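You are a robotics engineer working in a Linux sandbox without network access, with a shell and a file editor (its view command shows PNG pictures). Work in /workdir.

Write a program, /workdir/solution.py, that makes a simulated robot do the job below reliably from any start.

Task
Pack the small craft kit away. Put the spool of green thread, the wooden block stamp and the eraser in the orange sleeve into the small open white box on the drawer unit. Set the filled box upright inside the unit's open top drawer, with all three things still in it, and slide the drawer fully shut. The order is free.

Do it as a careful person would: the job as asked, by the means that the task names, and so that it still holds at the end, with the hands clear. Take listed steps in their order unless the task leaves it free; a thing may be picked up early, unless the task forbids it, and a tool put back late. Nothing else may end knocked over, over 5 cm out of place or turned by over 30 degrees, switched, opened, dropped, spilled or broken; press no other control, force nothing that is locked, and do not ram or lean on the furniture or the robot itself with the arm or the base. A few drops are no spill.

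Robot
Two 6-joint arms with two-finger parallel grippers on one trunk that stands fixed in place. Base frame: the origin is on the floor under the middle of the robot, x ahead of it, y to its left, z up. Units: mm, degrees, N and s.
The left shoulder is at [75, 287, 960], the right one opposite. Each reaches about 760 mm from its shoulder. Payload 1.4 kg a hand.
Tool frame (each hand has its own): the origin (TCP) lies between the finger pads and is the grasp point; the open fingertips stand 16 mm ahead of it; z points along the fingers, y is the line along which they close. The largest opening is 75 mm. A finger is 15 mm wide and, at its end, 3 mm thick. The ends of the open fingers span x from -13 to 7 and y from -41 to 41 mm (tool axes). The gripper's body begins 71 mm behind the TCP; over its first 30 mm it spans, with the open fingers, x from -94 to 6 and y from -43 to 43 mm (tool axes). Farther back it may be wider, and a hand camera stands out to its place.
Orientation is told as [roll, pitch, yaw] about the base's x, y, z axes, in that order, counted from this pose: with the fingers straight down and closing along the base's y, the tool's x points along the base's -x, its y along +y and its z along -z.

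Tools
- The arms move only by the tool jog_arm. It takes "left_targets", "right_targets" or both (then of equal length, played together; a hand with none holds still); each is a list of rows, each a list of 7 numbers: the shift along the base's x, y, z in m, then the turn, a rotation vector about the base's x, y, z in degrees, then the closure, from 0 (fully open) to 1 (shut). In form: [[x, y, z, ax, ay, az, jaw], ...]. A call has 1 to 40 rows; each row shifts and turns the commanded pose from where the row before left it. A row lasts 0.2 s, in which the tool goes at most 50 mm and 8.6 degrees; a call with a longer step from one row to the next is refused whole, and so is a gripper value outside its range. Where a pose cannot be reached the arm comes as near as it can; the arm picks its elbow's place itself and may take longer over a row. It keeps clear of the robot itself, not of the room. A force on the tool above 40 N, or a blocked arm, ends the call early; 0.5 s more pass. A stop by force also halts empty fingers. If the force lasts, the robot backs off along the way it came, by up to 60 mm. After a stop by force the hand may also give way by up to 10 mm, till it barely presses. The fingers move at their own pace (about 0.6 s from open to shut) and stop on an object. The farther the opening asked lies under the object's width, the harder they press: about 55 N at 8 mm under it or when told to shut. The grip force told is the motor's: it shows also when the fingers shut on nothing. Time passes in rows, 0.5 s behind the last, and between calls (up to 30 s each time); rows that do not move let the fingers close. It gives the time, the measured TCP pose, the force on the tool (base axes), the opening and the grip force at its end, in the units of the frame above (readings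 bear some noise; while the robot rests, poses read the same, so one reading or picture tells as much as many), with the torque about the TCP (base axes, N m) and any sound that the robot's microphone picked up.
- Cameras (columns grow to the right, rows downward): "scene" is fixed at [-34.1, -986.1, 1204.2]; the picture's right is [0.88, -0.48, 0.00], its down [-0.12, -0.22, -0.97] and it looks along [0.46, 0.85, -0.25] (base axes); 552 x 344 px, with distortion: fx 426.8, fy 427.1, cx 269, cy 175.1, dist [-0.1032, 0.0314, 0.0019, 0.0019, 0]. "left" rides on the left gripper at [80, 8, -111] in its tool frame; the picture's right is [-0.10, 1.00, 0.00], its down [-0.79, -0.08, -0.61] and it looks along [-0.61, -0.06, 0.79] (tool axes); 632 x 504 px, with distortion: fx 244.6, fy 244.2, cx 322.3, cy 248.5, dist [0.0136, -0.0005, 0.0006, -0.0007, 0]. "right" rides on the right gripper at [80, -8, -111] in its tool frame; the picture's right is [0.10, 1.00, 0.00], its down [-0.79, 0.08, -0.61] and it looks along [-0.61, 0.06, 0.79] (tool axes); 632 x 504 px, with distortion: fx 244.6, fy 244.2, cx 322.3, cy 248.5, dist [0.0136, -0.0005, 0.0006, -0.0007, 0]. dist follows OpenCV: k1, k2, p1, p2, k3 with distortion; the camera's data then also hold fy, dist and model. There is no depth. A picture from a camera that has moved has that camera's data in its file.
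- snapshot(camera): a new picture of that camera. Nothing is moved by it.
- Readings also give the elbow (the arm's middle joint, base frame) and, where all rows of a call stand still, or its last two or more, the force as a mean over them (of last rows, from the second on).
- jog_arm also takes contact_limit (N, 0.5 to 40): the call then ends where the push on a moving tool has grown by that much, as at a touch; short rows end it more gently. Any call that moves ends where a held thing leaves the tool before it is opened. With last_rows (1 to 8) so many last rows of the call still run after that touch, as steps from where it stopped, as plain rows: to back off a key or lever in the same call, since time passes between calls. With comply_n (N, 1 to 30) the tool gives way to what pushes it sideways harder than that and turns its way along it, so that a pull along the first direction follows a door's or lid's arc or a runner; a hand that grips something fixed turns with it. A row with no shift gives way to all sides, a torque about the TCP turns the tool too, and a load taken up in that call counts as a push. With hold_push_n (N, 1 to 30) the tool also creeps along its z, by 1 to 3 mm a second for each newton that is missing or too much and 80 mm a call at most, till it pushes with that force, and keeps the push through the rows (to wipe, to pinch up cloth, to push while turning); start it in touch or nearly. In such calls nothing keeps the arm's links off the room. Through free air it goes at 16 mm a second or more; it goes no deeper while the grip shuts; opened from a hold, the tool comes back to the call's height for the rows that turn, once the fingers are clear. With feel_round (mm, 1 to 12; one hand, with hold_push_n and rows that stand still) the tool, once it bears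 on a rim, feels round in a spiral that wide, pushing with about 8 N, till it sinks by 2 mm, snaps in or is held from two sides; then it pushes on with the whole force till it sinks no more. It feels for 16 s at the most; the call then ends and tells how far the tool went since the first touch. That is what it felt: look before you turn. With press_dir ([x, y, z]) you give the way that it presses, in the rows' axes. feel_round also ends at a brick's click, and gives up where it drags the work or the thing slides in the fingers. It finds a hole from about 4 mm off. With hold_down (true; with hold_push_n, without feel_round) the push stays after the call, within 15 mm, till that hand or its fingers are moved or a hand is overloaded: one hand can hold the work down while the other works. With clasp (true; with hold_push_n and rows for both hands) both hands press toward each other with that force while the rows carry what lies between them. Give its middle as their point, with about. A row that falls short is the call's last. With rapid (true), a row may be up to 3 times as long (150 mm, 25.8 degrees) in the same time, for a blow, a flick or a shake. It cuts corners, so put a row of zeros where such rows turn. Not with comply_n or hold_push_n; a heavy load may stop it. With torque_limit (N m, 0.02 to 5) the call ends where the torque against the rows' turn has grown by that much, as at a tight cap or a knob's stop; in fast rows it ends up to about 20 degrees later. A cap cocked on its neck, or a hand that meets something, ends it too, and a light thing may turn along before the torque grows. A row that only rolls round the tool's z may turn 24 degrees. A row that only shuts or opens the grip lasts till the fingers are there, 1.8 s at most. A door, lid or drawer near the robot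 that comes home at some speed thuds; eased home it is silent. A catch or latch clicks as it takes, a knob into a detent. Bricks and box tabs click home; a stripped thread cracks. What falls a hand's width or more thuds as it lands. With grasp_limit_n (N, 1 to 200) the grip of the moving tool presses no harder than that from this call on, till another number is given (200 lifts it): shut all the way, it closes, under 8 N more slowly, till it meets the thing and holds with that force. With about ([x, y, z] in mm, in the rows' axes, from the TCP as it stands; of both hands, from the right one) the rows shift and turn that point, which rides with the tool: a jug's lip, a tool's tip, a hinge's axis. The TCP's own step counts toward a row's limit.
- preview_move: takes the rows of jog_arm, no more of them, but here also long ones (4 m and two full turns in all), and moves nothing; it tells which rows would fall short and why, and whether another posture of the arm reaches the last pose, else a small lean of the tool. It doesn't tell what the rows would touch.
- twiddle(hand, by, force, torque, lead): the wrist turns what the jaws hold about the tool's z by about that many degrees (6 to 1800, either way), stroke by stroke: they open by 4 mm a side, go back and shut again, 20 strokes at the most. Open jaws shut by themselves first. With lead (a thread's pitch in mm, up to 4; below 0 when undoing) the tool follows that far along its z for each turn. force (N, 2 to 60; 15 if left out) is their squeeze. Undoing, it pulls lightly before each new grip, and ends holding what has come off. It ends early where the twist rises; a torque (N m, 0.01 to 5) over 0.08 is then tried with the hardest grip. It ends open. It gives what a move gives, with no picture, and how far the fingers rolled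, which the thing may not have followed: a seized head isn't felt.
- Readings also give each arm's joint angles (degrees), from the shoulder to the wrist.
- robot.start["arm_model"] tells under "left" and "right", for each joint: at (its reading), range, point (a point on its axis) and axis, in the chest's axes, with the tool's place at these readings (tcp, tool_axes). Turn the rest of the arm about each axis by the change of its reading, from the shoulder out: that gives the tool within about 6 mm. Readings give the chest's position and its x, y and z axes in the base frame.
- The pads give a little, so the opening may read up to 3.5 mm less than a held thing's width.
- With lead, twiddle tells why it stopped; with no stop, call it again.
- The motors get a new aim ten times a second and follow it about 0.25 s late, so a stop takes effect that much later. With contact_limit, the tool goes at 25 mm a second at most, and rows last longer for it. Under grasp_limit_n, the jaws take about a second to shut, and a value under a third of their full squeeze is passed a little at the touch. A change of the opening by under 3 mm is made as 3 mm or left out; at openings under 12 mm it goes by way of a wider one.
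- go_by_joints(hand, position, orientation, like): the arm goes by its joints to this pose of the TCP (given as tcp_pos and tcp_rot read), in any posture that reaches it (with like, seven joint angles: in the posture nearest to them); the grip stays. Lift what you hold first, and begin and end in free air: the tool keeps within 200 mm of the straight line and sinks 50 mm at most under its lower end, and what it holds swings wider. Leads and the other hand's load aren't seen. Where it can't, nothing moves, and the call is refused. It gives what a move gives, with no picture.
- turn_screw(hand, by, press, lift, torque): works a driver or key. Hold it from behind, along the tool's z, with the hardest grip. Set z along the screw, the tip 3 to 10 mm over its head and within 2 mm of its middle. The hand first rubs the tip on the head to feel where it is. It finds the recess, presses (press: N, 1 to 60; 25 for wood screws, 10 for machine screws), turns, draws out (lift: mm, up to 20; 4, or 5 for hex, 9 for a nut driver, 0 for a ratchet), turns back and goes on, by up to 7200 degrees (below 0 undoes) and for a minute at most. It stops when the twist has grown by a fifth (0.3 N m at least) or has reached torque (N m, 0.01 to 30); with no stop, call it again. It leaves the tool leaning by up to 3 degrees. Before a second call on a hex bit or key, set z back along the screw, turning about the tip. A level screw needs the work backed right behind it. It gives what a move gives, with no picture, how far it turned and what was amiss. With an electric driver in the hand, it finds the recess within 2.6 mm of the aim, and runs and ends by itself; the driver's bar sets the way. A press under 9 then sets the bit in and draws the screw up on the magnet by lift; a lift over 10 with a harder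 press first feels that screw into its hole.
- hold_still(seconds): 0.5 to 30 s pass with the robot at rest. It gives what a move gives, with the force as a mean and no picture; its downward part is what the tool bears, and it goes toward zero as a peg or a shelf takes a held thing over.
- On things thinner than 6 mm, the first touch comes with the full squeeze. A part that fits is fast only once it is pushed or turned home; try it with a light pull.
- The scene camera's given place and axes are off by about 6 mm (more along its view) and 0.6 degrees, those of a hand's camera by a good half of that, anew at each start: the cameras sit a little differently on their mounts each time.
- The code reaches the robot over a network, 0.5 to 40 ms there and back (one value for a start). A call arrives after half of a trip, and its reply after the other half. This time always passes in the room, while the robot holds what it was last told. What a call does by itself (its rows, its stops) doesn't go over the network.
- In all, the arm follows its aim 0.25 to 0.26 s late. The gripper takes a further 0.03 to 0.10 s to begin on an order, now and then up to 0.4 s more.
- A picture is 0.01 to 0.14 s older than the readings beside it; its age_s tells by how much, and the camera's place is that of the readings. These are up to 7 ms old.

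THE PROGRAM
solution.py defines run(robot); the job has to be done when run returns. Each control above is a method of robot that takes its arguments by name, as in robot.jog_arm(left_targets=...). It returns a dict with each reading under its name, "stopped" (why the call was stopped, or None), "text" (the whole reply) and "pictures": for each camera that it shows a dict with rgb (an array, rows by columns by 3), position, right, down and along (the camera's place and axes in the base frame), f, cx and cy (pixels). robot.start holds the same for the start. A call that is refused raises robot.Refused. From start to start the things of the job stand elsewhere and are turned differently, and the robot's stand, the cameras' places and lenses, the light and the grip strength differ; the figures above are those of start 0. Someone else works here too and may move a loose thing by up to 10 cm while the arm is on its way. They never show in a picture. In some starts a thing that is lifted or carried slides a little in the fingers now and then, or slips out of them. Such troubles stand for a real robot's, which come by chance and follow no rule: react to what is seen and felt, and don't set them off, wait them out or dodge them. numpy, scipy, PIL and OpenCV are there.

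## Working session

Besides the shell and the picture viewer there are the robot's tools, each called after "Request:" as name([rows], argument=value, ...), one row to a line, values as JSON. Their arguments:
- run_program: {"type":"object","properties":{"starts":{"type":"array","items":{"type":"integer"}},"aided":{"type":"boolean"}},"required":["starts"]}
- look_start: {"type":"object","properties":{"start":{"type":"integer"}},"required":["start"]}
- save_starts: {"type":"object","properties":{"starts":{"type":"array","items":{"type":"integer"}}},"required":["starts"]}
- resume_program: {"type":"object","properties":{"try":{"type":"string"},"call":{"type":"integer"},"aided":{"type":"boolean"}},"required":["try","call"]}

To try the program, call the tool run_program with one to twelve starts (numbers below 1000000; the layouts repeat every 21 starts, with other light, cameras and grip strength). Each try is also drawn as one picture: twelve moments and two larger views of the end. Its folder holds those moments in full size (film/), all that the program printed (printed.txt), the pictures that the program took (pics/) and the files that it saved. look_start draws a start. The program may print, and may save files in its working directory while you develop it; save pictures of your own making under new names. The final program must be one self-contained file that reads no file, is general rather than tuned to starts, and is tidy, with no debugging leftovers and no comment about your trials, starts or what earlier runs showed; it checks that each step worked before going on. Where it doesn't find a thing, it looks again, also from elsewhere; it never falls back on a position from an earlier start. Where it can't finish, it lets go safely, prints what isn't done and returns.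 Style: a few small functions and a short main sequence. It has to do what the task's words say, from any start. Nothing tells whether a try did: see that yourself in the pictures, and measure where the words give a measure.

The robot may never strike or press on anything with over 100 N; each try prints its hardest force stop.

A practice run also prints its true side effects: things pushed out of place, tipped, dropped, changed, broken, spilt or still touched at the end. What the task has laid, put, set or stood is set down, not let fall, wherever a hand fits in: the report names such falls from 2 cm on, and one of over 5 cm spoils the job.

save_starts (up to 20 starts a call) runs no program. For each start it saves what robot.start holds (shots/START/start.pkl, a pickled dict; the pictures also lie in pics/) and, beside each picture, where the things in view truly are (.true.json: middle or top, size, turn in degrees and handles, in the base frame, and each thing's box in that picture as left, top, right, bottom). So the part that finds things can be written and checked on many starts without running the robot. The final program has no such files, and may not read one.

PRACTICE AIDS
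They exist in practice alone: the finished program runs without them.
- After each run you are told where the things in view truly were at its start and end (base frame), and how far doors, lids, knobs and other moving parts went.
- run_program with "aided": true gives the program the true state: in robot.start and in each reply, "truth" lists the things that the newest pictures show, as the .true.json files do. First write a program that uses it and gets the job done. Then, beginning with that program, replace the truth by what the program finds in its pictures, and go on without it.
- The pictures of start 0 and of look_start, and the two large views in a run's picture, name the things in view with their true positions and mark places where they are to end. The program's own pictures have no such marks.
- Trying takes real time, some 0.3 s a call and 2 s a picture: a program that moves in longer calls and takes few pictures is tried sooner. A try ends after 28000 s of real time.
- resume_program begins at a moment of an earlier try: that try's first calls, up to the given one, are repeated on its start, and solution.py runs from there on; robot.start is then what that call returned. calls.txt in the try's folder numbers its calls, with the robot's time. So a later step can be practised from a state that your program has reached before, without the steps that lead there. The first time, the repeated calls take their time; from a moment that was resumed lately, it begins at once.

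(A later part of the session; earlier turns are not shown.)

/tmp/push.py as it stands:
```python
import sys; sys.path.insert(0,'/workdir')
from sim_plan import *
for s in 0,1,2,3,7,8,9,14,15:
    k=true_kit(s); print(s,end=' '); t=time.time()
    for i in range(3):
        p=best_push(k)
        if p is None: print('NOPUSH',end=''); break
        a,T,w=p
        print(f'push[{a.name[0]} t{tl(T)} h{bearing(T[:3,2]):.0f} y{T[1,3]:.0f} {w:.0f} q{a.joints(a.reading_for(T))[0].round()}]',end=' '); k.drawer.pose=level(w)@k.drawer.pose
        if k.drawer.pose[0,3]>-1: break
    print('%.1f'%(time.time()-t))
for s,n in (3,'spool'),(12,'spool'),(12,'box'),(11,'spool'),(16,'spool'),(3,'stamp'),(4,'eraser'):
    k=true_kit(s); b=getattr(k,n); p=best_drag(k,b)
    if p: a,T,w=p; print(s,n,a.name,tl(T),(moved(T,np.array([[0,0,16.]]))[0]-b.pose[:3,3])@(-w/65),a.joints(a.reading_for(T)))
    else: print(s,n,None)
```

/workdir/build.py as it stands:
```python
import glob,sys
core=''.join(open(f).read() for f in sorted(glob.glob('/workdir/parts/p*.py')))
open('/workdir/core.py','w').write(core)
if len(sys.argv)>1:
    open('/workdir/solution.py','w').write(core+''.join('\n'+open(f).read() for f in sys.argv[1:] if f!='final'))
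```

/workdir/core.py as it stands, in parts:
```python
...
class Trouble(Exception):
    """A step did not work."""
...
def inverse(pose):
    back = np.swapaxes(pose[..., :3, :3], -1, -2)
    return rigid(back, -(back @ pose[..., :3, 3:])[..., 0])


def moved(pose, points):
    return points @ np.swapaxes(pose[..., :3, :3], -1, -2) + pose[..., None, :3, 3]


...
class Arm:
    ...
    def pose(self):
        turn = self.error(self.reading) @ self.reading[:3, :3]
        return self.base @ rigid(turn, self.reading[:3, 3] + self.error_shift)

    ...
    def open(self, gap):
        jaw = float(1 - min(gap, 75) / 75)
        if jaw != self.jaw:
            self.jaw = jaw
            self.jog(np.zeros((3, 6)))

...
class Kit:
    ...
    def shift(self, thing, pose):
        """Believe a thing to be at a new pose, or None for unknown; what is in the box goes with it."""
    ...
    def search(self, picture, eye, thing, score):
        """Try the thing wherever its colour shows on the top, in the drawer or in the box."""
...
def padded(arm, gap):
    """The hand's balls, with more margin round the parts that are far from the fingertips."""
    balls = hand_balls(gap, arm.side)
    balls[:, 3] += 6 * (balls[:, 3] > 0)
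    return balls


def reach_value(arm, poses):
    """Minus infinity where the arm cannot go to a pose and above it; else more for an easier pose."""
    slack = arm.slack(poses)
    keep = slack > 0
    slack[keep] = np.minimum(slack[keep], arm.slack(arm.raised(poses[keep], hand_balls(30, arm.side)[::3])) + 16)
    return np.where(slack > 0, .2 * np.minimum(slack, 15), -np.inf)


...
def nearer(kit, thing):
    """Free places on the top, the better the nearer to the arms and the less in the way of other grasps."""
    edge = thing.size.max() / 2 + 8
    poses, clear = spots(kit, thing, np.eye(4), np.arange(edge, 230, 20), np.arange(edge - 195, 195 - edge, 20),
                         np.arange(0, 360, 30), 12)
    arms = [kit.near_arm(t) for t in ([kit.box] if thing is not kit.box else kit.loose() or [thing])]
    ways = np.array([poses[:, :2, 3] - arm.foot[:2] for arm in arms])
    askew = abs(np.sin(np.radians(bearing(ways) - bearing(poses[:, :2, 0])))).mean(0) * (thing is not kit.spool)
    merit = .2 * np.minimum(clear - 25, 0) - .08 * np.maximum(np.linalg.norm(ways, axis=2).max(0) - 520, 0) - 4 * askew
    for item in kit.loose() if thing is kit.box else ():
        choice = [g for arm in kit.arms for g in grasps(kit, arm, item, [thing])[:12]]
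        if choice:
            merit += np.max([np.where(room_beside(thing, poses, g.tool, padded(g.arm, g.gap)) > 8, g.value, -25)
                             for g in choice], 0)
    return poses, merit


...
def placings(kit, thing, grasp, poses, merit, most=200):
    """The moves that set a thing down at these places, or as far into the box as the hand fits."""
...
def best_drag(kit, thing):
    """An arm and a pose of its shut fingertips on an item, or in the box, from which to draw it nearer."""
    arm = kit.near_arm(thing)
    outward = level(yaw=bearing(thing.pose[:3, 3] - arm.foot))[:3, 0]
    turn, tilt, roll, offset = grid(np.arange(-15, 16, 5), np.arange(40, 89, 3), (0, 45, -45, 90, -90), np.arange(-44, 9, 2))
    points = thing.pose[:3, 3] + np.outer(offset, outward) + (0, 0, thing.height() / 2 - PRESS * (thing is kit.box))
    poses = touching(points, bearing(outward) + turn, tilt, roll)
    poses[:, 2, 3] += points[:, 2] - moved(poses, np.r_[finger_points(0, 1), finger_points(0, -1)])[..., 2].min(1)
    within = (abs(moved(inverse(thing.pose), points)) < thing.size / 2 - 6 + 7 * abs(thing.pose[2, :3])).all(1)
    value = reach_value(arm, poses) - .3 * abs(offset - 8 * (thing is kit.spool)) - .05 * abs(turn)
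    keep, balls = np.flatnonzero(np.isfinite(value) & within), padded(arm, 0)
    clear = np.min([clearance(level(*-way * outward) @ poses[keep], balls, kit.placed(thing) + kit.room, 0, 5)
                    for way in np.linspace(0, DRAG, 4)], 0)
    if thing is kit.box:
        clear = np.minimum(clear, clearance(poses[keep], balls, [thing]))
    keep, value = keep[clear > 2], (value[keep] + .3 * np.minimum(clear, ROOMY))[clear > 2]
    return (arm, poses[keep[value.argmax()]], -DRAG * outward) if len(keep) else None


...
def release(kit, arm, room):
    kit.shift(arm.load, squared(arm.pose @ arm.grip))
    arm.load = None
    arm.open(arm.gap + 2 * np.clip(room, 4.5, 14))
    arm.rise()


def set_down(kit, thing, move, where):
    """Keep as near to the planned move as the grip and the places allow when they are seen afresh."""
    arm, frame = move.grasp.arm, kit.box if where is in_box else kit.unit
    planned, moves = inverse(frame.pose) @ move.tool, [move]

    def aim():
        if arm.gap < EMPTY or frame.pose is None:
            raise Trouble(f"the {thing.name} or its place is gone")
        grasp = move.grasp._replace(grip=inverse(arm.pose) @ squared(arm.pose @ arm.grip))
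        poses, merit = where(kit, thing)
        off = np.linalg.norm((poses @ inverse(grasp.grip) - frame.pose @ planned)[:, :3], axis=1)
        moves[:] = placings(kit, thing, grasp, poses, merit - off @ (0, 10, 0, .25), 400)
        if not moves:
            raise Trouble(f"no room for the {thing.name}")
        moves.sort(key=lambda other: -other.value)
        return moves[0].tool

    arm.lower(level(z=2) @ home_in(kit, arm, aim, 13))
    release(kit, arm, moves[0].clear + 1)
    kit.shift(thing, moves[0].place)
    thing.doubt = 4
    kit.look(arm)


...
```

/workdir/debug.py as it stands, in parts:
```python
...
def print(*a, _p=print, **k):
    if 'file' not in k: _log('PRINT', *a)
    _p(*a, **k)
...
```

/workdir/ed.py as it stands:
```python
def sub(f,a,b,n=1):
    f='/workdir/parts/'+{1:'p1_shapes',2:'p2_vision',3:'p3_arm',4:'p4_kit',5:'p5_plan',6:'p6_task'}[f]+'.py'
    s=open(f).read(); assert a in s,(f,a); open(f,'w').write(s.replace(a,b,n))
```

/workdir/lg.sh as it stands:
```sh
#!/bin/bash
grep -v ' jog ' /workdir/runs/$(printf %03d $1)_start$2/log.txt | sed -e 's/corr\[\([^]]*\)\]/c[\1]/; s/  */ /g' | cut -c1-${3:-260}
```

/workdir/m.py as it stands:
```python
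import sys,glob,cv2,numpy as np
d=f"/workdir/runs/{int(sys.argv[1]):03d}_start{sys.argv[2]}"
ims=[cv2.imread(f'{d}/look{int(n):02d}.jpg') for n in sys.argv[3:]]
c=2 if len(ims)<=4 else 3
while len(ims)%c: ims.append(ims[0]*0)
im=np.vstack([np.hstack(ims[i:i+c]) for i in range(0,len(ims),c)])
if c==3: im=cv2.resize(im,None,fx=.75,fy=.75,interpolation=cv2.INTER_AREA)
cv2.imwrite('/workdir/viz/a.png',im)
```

```bash
cd /workdir && cat > sm.py <<'E'
import sys,re,glob
def summary(d,full=False):
    out=[]; n=0
    for l in open(d+'/log.txt'):
        l=re.sub(r'  +',' ',l.rstrip()); body=l[l.find(']')+2:]
        if ' jog ' in l:
            m=re.search(r'gap [\d.-]+ *(\S.*)',l)
            if m and 'contact' not in m.group(1) and 'touch' not in m.group(1): out.append('!'+body.split()[0]+' '+m.group(1)[:60])
        elif body.startswith('LOOK'):
            n=body.split()[1]; bad=[]
            for name,seen,e in re.findall(r'(box|sta|era|spo)([+-])(?:\[[^]]*\])?(?:\([^)]*\)(?:e\(([^)]*)\))?|(?= ))',body[body.find(']'):]):
                if e and seen=='+':
                    v=[float(x) for x in re.findall(r'-?\d+',e)[:4]]
                    if max(map(abs,v[:3]))>7 or abs(v[3])>7: bad.append(f'{name}e({e})')
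            bad+=[x+'?' for x in re.findall(r'(box|sta|era|spo)-(?:\[[^]]*\])? ',body)]
            c=[float(x) for x in re.search(r'corr\[([^]]*)\]',body).group(1).split()]
            if max(map(abs,c[:3]))>12: bad.append('corr%s'%c[:3])
            if bad: out.append(f'L{n}:'+','.join(bad))
        elif body.startswith('CARRY'):
            w=body.split(); t=re.findall(r' t(\d+)',body); out.append(f'\n  {n}|{w[1][:3]}>{w[2][-3:]} {w[3][0]} t{t[0]} '+' '.join(re.findall(r' ([wgc]-?\d+)',body)))
        elif body.startswith('DRAG'): out.append(f'\n  {n}|'+body)
        elif body.startswith('PRINT'): out.append(f'<{n}|{body[6:]}>')
        elif body.startswith('lower') or body.startswith(' lower'): pass
        elif body.startswith('END'): out.append(l[:12])
        else: out.append('\n'+l[:200])
    return ' '.join(out)
if __name__=='__main__':
    for d in sorted(glob.glob(f'runs/{int(sys.argv[1]):03d}_start'+(sys.argv[2] if len(sys.argv)>2 else '*'))): print(d[5:],summary(d))
E
python sm.py 13; grep -A22 -m1 'LOOK 3 ' runs/013_start3/log.txt | grep jog | head -6 | cut -c1-130;  grep -o 'LOOK [0-9]* \|spo[+-][^d]*' runs/013_start3/log.txt | paste - - | head -14 | cut -c1-90; python m.py 13 3 3 6
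```

```text
013_start11 !#1 1 !#2 1 
  1|box>rer r t35 w3 g-0 c27 !#5 3 !#6 3 <2|Starting afresh: the box lies elsewhere now> 
  2|box>rer l t55 w3 g-1 c28 !#9 3 !#10 1 !#13 4 !#14 4 !#17 4 !#20 4 !#21 4 !#22 4 !#23 3 !#24 3 !#25 3 !#26 3 !#27 3 !#30 3 !#31 3 !#32 3 !#33 3 !#36 3 !#37 3 !#38 2 !#39 2 
  8|sta>box r t30 w32 g0 c8 !#42 2 !#43 3 !#44 3 !#45 3 !#46 3 !#49 3 !#50 3 !#51 0 !#54 3 !#55 0 !#56 0 !#57 0 !#58 0 !#59 0 !#62 0 !#63 0 L12:stae(11,1,3 y-1) !#66 0 !#67 0 !#68 1 !#69 1 L13:stae(9,-0,-1 y-0) 
  13|era>box l t50 w22 g-1 c10 !#72 1 !#73 2 !#74 2 !#77 2 !#80 2 !#81 2 !#82 2 !#83 9 !#84 9 !#85 9 !#88 9 !#89 9 !#90 9 !#91 9 !#94 9 !#95 9 !#96 7 !#97 7 
  18|box>rer r t40 w3 g-0 c27 !#100 7 !#101 0 !#102 0 !#105 0 !#106 0 !#107 0 !#108 0 !#111 0 !#112 0 !#113 0 !#114 3 !#115 3 !#116 3 !#119 3 !#120 3 !#121 3 !#124 3 !#125 3 !#126 2 !#127 2 
  23|spo>rer r t60 w28 g-8 c11 !#130 3 !#131 3 !#134 3 !#137 3 !#138 3 !#139 7 !#140 7 !#141 7 !#144 7 !#145 7 !#148 7 !#149 7 !#150 7 !#151 7 !#152 7 !#153 6 !#154 6 
  28|spo>box r t50 w28 g-1 c5 !#157 7 !#158 7 !#161 7 !#164 5 !#165 5 !#166 5 !#167 5 L31:boxe(8,-2,0 y0),erae(9,-0,-1 y0),spoe(9,0,-1 y0) !#170 5 !#171 5 L32:boxe(9,-2,0 y0),erae(10,-0,-1 y0),spoe(10,2,-0 y0) !#174 5 L33:boxe(8,1,0 y0),stae(8,-1,-0 y0),erae(9,1,-1 y1),spoe(10,2,-0 y0) !#177 5 !#178 5 L34:boxe(8,-0,0 y-1),erae(10,2,-1 y1),spoe(10,-0,-1 y0) !#181 5 !#182 5 L35:boxe(8,0,0 y2),stae(9,1,-0 y0),erae(10,1,-1 y1),spoe(10,3,-1 y0) !#185 5 L36:boxe(8,1,0 y0),stae(9,0,-0 y-1),erae(10,1,-1 y0),spoe(11,2,-0 y0) !#188 5 !#189 5 !#190 5 !#191 5 L37:boxe(9,2,0 y-0) !#194 5 !#195 5 !#196 4 !#197 4 L38:stae(9,0,-0 y0),erae(9,1,-1 y0),spoe(9,1,-1 y0) !#200 1 !#201 1 
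  39|box>wer r t40 w3 g-0 c11 !#204 4 !#205 4 !#206 4 !#209 4 !#210 4 !#211 4 !#214 4 !#215 3 !#216 3 !#217 3 !#218 3 !#221 3 !#222 3 !#223 3 !#226 3 !#227 3 !#228 4 !#229 4 !#232 1 !#233 1 !#236 0 !#237 0 !#240 0 !#241 0 !#244 0 !#245 0 !#246 0 !#247 8 !#248 8 !#251 0 !#252 0 !#255 0 !#258 0 !#259 0 !#260 heard: click !#261 0 !#262 stopped in row 4 (right hand): the force on the tool changed !#263 0 !#264 0 !#265 0 !#266 1 !#267 1 !#270 1 <51|The kit is packed away.> [ 418| 564] 
013_start3 !#1 0 !#2 0 
  1|DRAG spool !#5 0 !#6 0 !#9 0 !#12 0 !#13 0 !#14 0 !#15 0 !#16 0 
  4|DRAG spool !#19 0 !#20 0 !#23 0 !#24 0 !#25 0 !#26 0 !#29 0 !#30 0 !#31 0 !#32 0 !#33 0 !#34 0 !#35 0 !#36 0 
  7|DRAG spool !#39 0 !#40 0 !#43 0 !#46 0 !#47 0 !#48 0 !#49 0 !#50 0 !#51 0 !#52 0 !#53 5 !#54 5 !#55 5 
  10|DRAG spool !#58 0 !#59 0 !#62 0 !#63 0 !#64 0 !#65 0 !#66 0 !#69 0 !#70 0 !#71 0 !#72 0 !#73 0 !#74 0 !#75 0 
  13|DRAG spool !#78 0 !#79 0 !#82 0 !#85 0 !#86 0 !#87 0 !#88 0 !#89 0 !#90 8 !#91 8 !#92 8 
  16|DRAG spool !#95 0 !#96 0 !#99 0 !#100 0 !#101 0 !#102 0 !#105 0 !#106 0 !#107 0 !#108 0 !#109 0 !#110 0 
  19|era>box l t45 w22 g-3 c7 !#113 0 !#114 0 !#117 0 !#118 0 !#121 0 !#122 0 !#123 0 !#124 0 !#127 0 !#128 7 !#129 7 !#130 7 !#133 7 !#134 7 !#135 7 !#136 7 !#139 7 !#140 7 !#141 7 !#142 7 !#143 7 
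  25|spo>box r t60 w28 g-7 c9 !#146 7 !#147 9 !#148 9 !#149 9 !#150 9 !#153 9 !#154 9 !#155 9 !#156 9 !#159 9 !#160 9 !#161 9 !#162 2 !#163 2 !#164 2 !#167 2 !#168 2 !#169 2 !#170 2 !#171 2 !#174 2 !#175 2 !#176 2 !#177 3 !#178 3 
  30|sta>box r t45 w32 g-0 c9 !#181 3 !#182 3 !#185 3 !#186 3 !#189 1 !#190 1 !#191 1 !#192 1 !#193 1 !#196 1 !#197 1 !#198 1 L34:stae(8,-1,1 y-2) !#201 1 !#202 0 !#203 0 !#206 0 !#207 0 
  36|box>wer l t35 w3 g-1 c13 !#210 0 !#211 8 !#212 8 !#215 8 !#216 8 !#217 8 !#218 8 !#221 8 !#222 3 !#223 3 !#224 3 !#225 3 !#228 3 !#229 3 !#230 3 L40:spoe(3,-9,-1 y0) !#233 3 !#234 3 !#235 3 !#236 4 !#237 4 !#240 8 !#241 8 !#244 0 !#245 0 !#248 0 !#251 0 !#252 0 !#253 0 !#254 0 !#255 0 !#256 0 !#257 8 !#258 8 !#261 0 !#262 0 !#265 0 !#268 0 !#269 0 !#270 0 !#271 0 !#272 heard: click !#273 0 !#274 stopped in row 4 (left hand): the force on the tool changed  !#275 0 !#276 0 !#277 0 !#278 0 !#279 0 !#282 0 <48|The kit is packed away.> [ 478| 579] 
[   28|  36]   #12 jog r n1 d[ -1.6   3.  -13.4] r1 -> [ 787.3 -103.   842.9] F[-13.   -4.7   3.4] gap 0.0 
[   31|  39]   #13 jog r n13 d[-61.6 -17.    2.5] r1 -> [ 724.8 -121.5  828.4] F[ 9.9  3.  -5.2] gap 0.0 
[   33|  40]   #14 jog r n5 d[ 0.  -0.1 92.3] r0 -> [ 724.7 -121.2  920.2] F[ 6.9  1.2 -3.6] gap 0.0 
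[   35|  42]   #15 jog r n3 d[0. 0. 0.] r0 -> [ 724.7 -121.   922.2] F[ 2.1  0.6 -2.3] gap 75.0 
[   40|  45]   #16 jog r n22 d[-66.5 -18.5  -9.1] r58 -> [ 660.1 -136.6  933.9] F[1.3 0.7 2.2] gap 75.0 
[   45|  53]   #19 jog r n3 d[0. 0. 0.] r0 -> [ 659.2 -137.1  931.2] F[-7.7 -1.8 -1.9] gap 0.0 
LOOK 1 	spo+[7 9 9](274,-124,21 y40)e(1,-1,0 y0) 
LOOK 2 	spo+[8 9 10](274,-124,21 y40)e(1,-1,0 y0) 
LOOK 3 	spo+[7 10 8](274,-123,21 y40)e(1,-0,0 y0) 
LOOK 4 	spo+[7 9 7](261,-128,22 y30)e(0,-1,0 y0) 
LOOK 5 	spo+[7 9 10](262,-128,22 y29)e(1,-1,0 y0) 
LOOK 6 	spo+[7 9 10](262,-129,22 y29)e(1,-2,0 y0) 
LOOK 7 	spo+[7 8 7](248,-131,22 y122)e(0,-1,0 y0) 
LOOK 8 	spo+[7 9 10](249,-131,22 y123)e(1,-1,0 y0) 
LOOK 9 	spo+[7 8 10](249,-132,22 y123)e(1,-2,0 y0) 
LOOK 10 	spo+[8 8 7](243,-133,21 y76)e(2,-1,0 y0) 
LOOK 11 	spo+[7 9 10](243,-133,21 y76)e(2,-1,0 y0) 
LOOK 12 	spo+[8 9 10](243,-133,21 y76)e(2,-1,0 y0) 
LOOK 13 	spo+[8 8 7](238,-134,22 y102)e(2,-0,0 y0) 
LOOK 14 	spo+[7 9 10](238,-135,22 y101)e(2,-1,0 y0) 
```

View /workdir/viz/a.png

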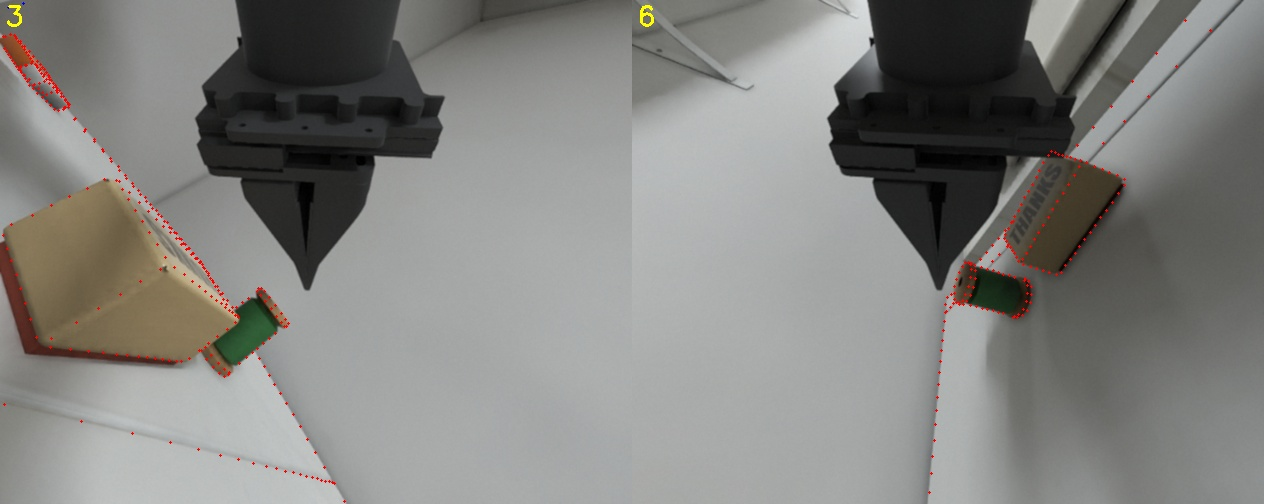

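```bash
cd /workdir && python - <<'E'
s=open('sm.py').read()
s=s.replace("m=re.search(r'gap [\\d.-]+ *(\\S.*)',l)","m=re.search(r'gap [\\d.-]+ +(\\S.*)',l)")
s=s.replace("""            if m and 'contact' not in m.group(1) and 'touch' not in m.group(1): out""","""            if m and 'tool changed' not in m.group(1): out""")
s=s.replace("""re.findall(r'(box|sta|era|spo)-(?:\\[[^]]*\\])? ',body)""","""re.findall(r'(box|sta|era|spo)[-+](?:\\[[^]]*\\])? ',body)""")
s=s.replace("max(map(abs,v[:3]))>7 or","max(map(abs,v[:3]))>9 or")
open('sm.py','w').write(s)
E
python sm.py 13 11; ./lg.sh 13 11 300 | grep 'LOOK \(29\|3[0-9]\)' | cut -c12-; python m.py 13 11 31 32 33 34 38 39
```

```text
013_start11 
  1|box>rer r t35 w3 g-0 c27 <2|Starting afresh: the box lies elsewhere now> 
  2|box>rer l t55 w3 g-1 c28 
  8|sta>box r t30 w32 g0 c8 L12:stae(11,1,3 y-1) 
  13|era>box l t50 w22 g-1 c10 
  18|box>rer r t40 w3 g-0 c27 
  23|spo>rer r t60 w28 g-8 c11 
  28|spo>box r t50 w28 g-1 c5 L32:erae(10,-0,-1 y0),spoe(10,2,-0 y0) L33:spoe(10,2,-0 y0) L34:erae(10,2,-1 y1),spoe(10,-0,-1 y0) L35:erae(10,1,-1 y1),spoe(10,3,-1 y0) L36:erae(10,1,-1 y0),spoe(11,2,-0 y0) 
  39|box>wer r t40 w3 g-0 c11 !#260 heard: click <51|The kit is packed away.> [ 418| 564] 
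 LOOK 29 r (21,151,80 t50 h6) c[ 0.5 -2.7 2.2 0. 0.4 -0. ] box+[7 6 9](76,63,22 y32)e(5,1,0 y1) sta-(62,56,17 y34)e(4,-0,-0 y2) era+[8 10 10](70,57,36 y33)e(7,-1,-1 y2) spo+[8 9 10](26,153,21 y150)e(3,2,0 y0) dr-240
 LOOK 30 r (22,152,31 t50 h6) c[ 2.1 -0.2 -0.4 0.1 0.2 0.5] box+[7 6 7](78,62,22 y31)e(7,-0,0 y0) sta-(64,54,17 y33)e(6,-2,-0 y1) era-(72,56,36 y32)e(9,-2,-1 y1) spo+[7 10 10](28,153,21 y150)e(5,2,0 y0) dr-240
 LOOK 31 r (112,78,84 t50 h37) c[ 4.6 0.8 -2.3 0.5 -0.9 -0. ] box+[8 7 5](79,60,22 y31)e(8,-2,0 y0) sta-[5 9 5](65,52,17 y33)e(7,-4,-0 y1) era+[8 9 10](72,58,36 y31)e(9,-0,-1 y0) spo+[6 9 6](117,82,75 y2 L11)e(9,0,-1 y0) dr-240
 LOOK 32 r (102,93,96 t50 h50) c[-0.6 2.6 1.2 0.4 -0.3 0.1] box+[9 8 5](80,60,22 y31)e(9,-2,0 y0) sta-(67,53,17 y33)e(9,-3,-0 y1) era+[7 9 8](73,58,36 y31)e(10,-0,-1 y0) spo+[6 9 6](108,100,87 y16 L12)e(10,2,-0 y0) dr-240
 LOOK 33 r (104,80,86 t49 h36) c[-0.3 -1.6 -1.7 -0.5 0.4 0. ] box+[8 7 5](79,63,22 y31)e(8,1,0 y0) sta+[8 7 5](66,55,17 y32)e(8,-1,-0 y0) era+[8 9 10](72,59,36 y32)e(9,1,-1 y1) spo+[7 9 6](111,85,77 y2 L11)e(10,2,-0 y0) dr-240
 LOOK 34 r (109,79,49 t49 h35) c[-0.8 0.7 1.5 0.1 -0.3 -0. ] box+[8 7 6](79,62,22 y30)e(8,-0,0 y-1) sta-(66,54,17 y32)e(8,-2,-0 y-0) era+[7 9 4](73,60,36 y32)e(10,2,-1 y1) spo+[5 5 6](116,84,40 y1 L11)e(10,-0,-1 y0) dr-240
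 LOOK 35 r (98,96,90 t48 h34) c[ 0.9 0.5 -1.3 -0.1 0.3 0. ] box+[8 7 5](79,62,22 y33)e(8,0,0 y2) sta+[6 6 4](67,57,17 y32)e(9,1,-0 y0) era+[7 9 9](73,59,36 y32)e(10,1,-1 y1) spo+[7 8 6](104,101,80 y180 L11)e(10,3,-1 y0) dr-240
 LOOK 36 r (109,81,98 t49 h37) c[ 0.3 1.3 1.6 0. -0.1 -0.1] box+[7 6 5](79,63,22 y31)e(8,1,0 y0) sta+[8 7 4](67,56,17 y31)e(9,0,-0 y-1) era+[8 9 8](73,59,36 y31)e(10,1,-1 y0) spo+[6 9 6](116,87,89 y4 L11)e(11,2,-0 y0) dr-240
 LOOK 37 r (107,77,43 t49 h34) c[-0.4 -1.2 -0.2 -0.1 -0.2 -0. ] box+[9 8 6](80,64,22 y31)e(9,2,0 y-0) sta-(68,57,17 y31)e(10,1,-0 y-1) era-(74,60,36 y31)e(11,2,-1 y0) spo-[4 3 6](114,83,34 y1 L11)e(10,2,-1 y0) dr-240
 LOOK 38 r (110,81,83 t49 h34) c[-0.1 0.6 -0.3 0. 0.1 -0.1] box+[6 5 5](78,63,22 y31)e(7,1,0 y0) sta+[6 5 6](67,56,17 y32)e(9,0,-0 y0) era+[8 9 10](72,59,36 y31)e(9,1,-1 y0) spo+[8 7 6](117,85,24 y1)e(9,1,-1 y0) dr-240
 LOOK 39 r (18,25,165 t34 h30) c[-3.5 -5.3 6.5 0.2 0.3 0. ] box+[8 7 8](75,63,22 y31)e(4,1,0 y0) sta+[6 9 7](63,58,17 y35)e(5,2,-0 y3) era+[9 9 10](69,59,36 y31)e(6,1,-1 y0) spo+[7 7 7](114,85,24 y2)e(6,1,-1 y0) dr-240
```

View /workdir/viz/a.png

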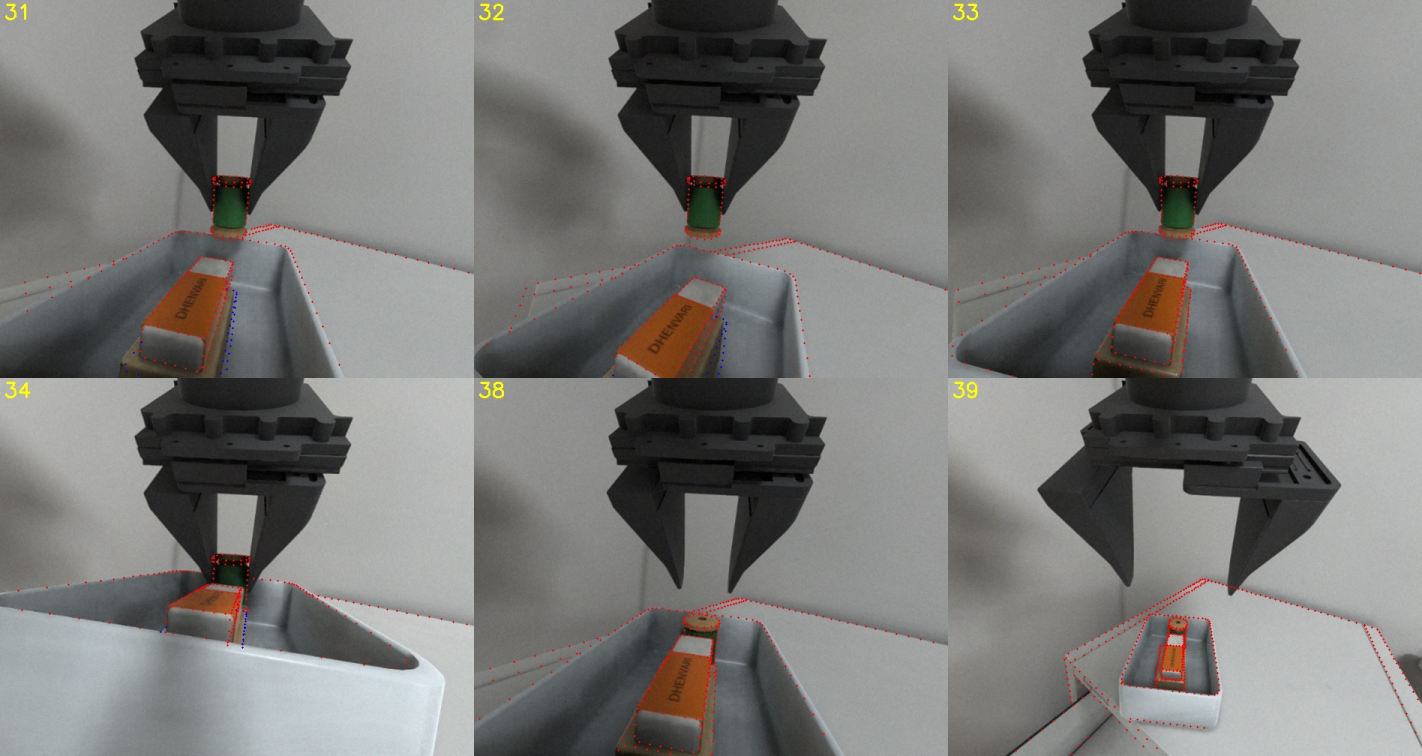

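```bash
cd /workdir && python - <<'E'
from ed import sub
sub(6,'''    planned, moves = inverse(frame.pose) @ move.tool, [move]

    def aim():
''','''    planned = inverse(frame.pose) @ move.tool

    def aim():
        nonlocal move, planned
''')
sub(6,'''        moves[:] = placings(kit, thing, grasp, poses, merit - off @ (0, 10, 0, .25), 400)
        if not moves:
            raise Trouble(f"no room for the {thing.name}")
        moves.sort(key=lambda other: -other.value)
        return moves[0].tool
''','''        moves = placings(kit, thing, grasp, poses, merit - off @ (0, 12, 0, .3), 400)
        if not moves:
            raise Trouble(f"no room for the {thing.name}")
        move = max(moves, key=lambda other: other.value)
        planned = inverse(frame.pose) @ move.tool
        return move.tool
''')
sub(6,'''    release(kit, arm, moves[0].clear + 1)
    kit.shift(thing, moves[0].place)
''','''    release(kit, arm, move.clear + 1)
    kit.shift(thing, move.place)
''')
sub(5,"np.arange(-44, 9, 2))","np.arange(-44, 45, 3))")
sub(5,'''    within = (abs(moved(inverse(thing.pose), points)) < thing.size / 2 - 6 + 7 * abs(thing.pose[2, :3])).all(1)
    value = reach_value(arm, poses) - .3 * abs(offset - 8 * (thing is kit.spool)) - .05 * abs(turn)
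    keep, balls = np.flatnonzero(np.isfinite(value) & within), padded(arm, 0)
''','''    far_edge = 14 if thing is kit.spool else (thing.size / 2 / (abs(outward @ thing.pose[:3, :3]) + 1e-6)).min()
    value = reach_value(arm, poses) - .4 * abs(offset - (far_edge + 10) * (thing is not kit.box)) - .05 * (abs(turn) + tilt)
    keep, balls = np.flatnonzero(np.isfinite(value) & (offset > 8 - far_edge)), padded(arm, 0)
''')
sub(5,'''"""An arm and a pose of its shut fingertips on an item, or in the box, from which to draw it nearer."""''','''"""An arm, a pose of its shut fingertips in the box or as far over an item as can be, and the way to pull."""''')
sub(5,"edge = thing.size.max() / 2 + 8\n","edge = max(thing.size.max() / 2 + 8, 40)\n")
sub(5,"np.arange(edge - 195, 195 - edge, 20)","np.linspace(edge - 192, 192 - edge, 15)")
E
python /tmp/push.py | cut -c1-150; python build.py debug.py
```

```text
0 push[r t22 h40 y-4 180 q[ 57.  29. 115.  14.   6. -30.]] push[r t64 h-0 y0 60 q[ 46.  50. 108. -33.  40.  24.]] 0.9
1 push[l t29 h-40 y5 240 q[-51.  32. 113.   6.  -5.  35.]] 0.4
2 push[l t64 h10 y-62 240 q[-55.  67.  71.  77. -57. -40.]] 0.3
3 push[l t22 h-40 y4 180 q[-57.  30. 113.  15.  -6.  29.]] push[l t64 h-0 y0 60 q[-47.  50. 106. -31. -41. -25.]] 0.9
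7 push[r t36 h-0 y-30 240 q[ 52.  40. 106.   9.  28. -44.]] 0.6
8 push[r t6 h-180 y0 180 q[ 59.  40.  94.  50.  -5. -31.]] push[r t50 h-20 y4 60 q[ 50.  43. 104.  12.  46. 106.]] 0.8
9 push[r t22 h40 y-4 180 q[ 51.  24. 126.   9.   4. -35.]] push[r t64 h-0 y0 60 q[ 40.  48. 117. -42.  35.  20.]] 1.3
14 push[l t36 h-0 y-90 240 q[-61.  61.  61.  69. -34. -19.]] 0.4
15 push[l t29 h-0 y-120 240 q[-46.  35. 111.  35. -29.  -1.]] 0.2
3 spool right 79 1.0000000000000013 (array([ 17.81,  85.74,  20.18,  -4.91,   2.93, -44.43]), np.float64(508.2207950080858))
12 spool right 76 22.0 (array([ 22.04,  84.29,  27.87,  -8.12,   4.16, -88.96]), np.float64(501.015728181277))
12 box left 58 -13.999999999999996 (array([-18.64,  81.79,  18.58,  22.5 , -12.48, -97.95]), np.float64(509.4345165293904))
11 spool right 55 18.99999999999999 (array([19.87, 78.55, 20.5 , 26.24,  6.8 , 94.79]), np.float64(507.96952009064347))
16 spool right 61 22.000000000000004 (array([19.87, 75.43, 32.16, 11.68,  7.39, 94.12]), np.float64(496.0203166598214))
3 stamp right 58 37.0 (array([14.13, 74.09, 35.86, 12.92, 12.47, 97.94]), np.float64(491.1404537233491))
4 eraser left 61 40.0 (array([-12.6 ,  80.48,  29.15,   9.44,   3.79, -87.9 ]), np.float64(499.59951786977695))
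```

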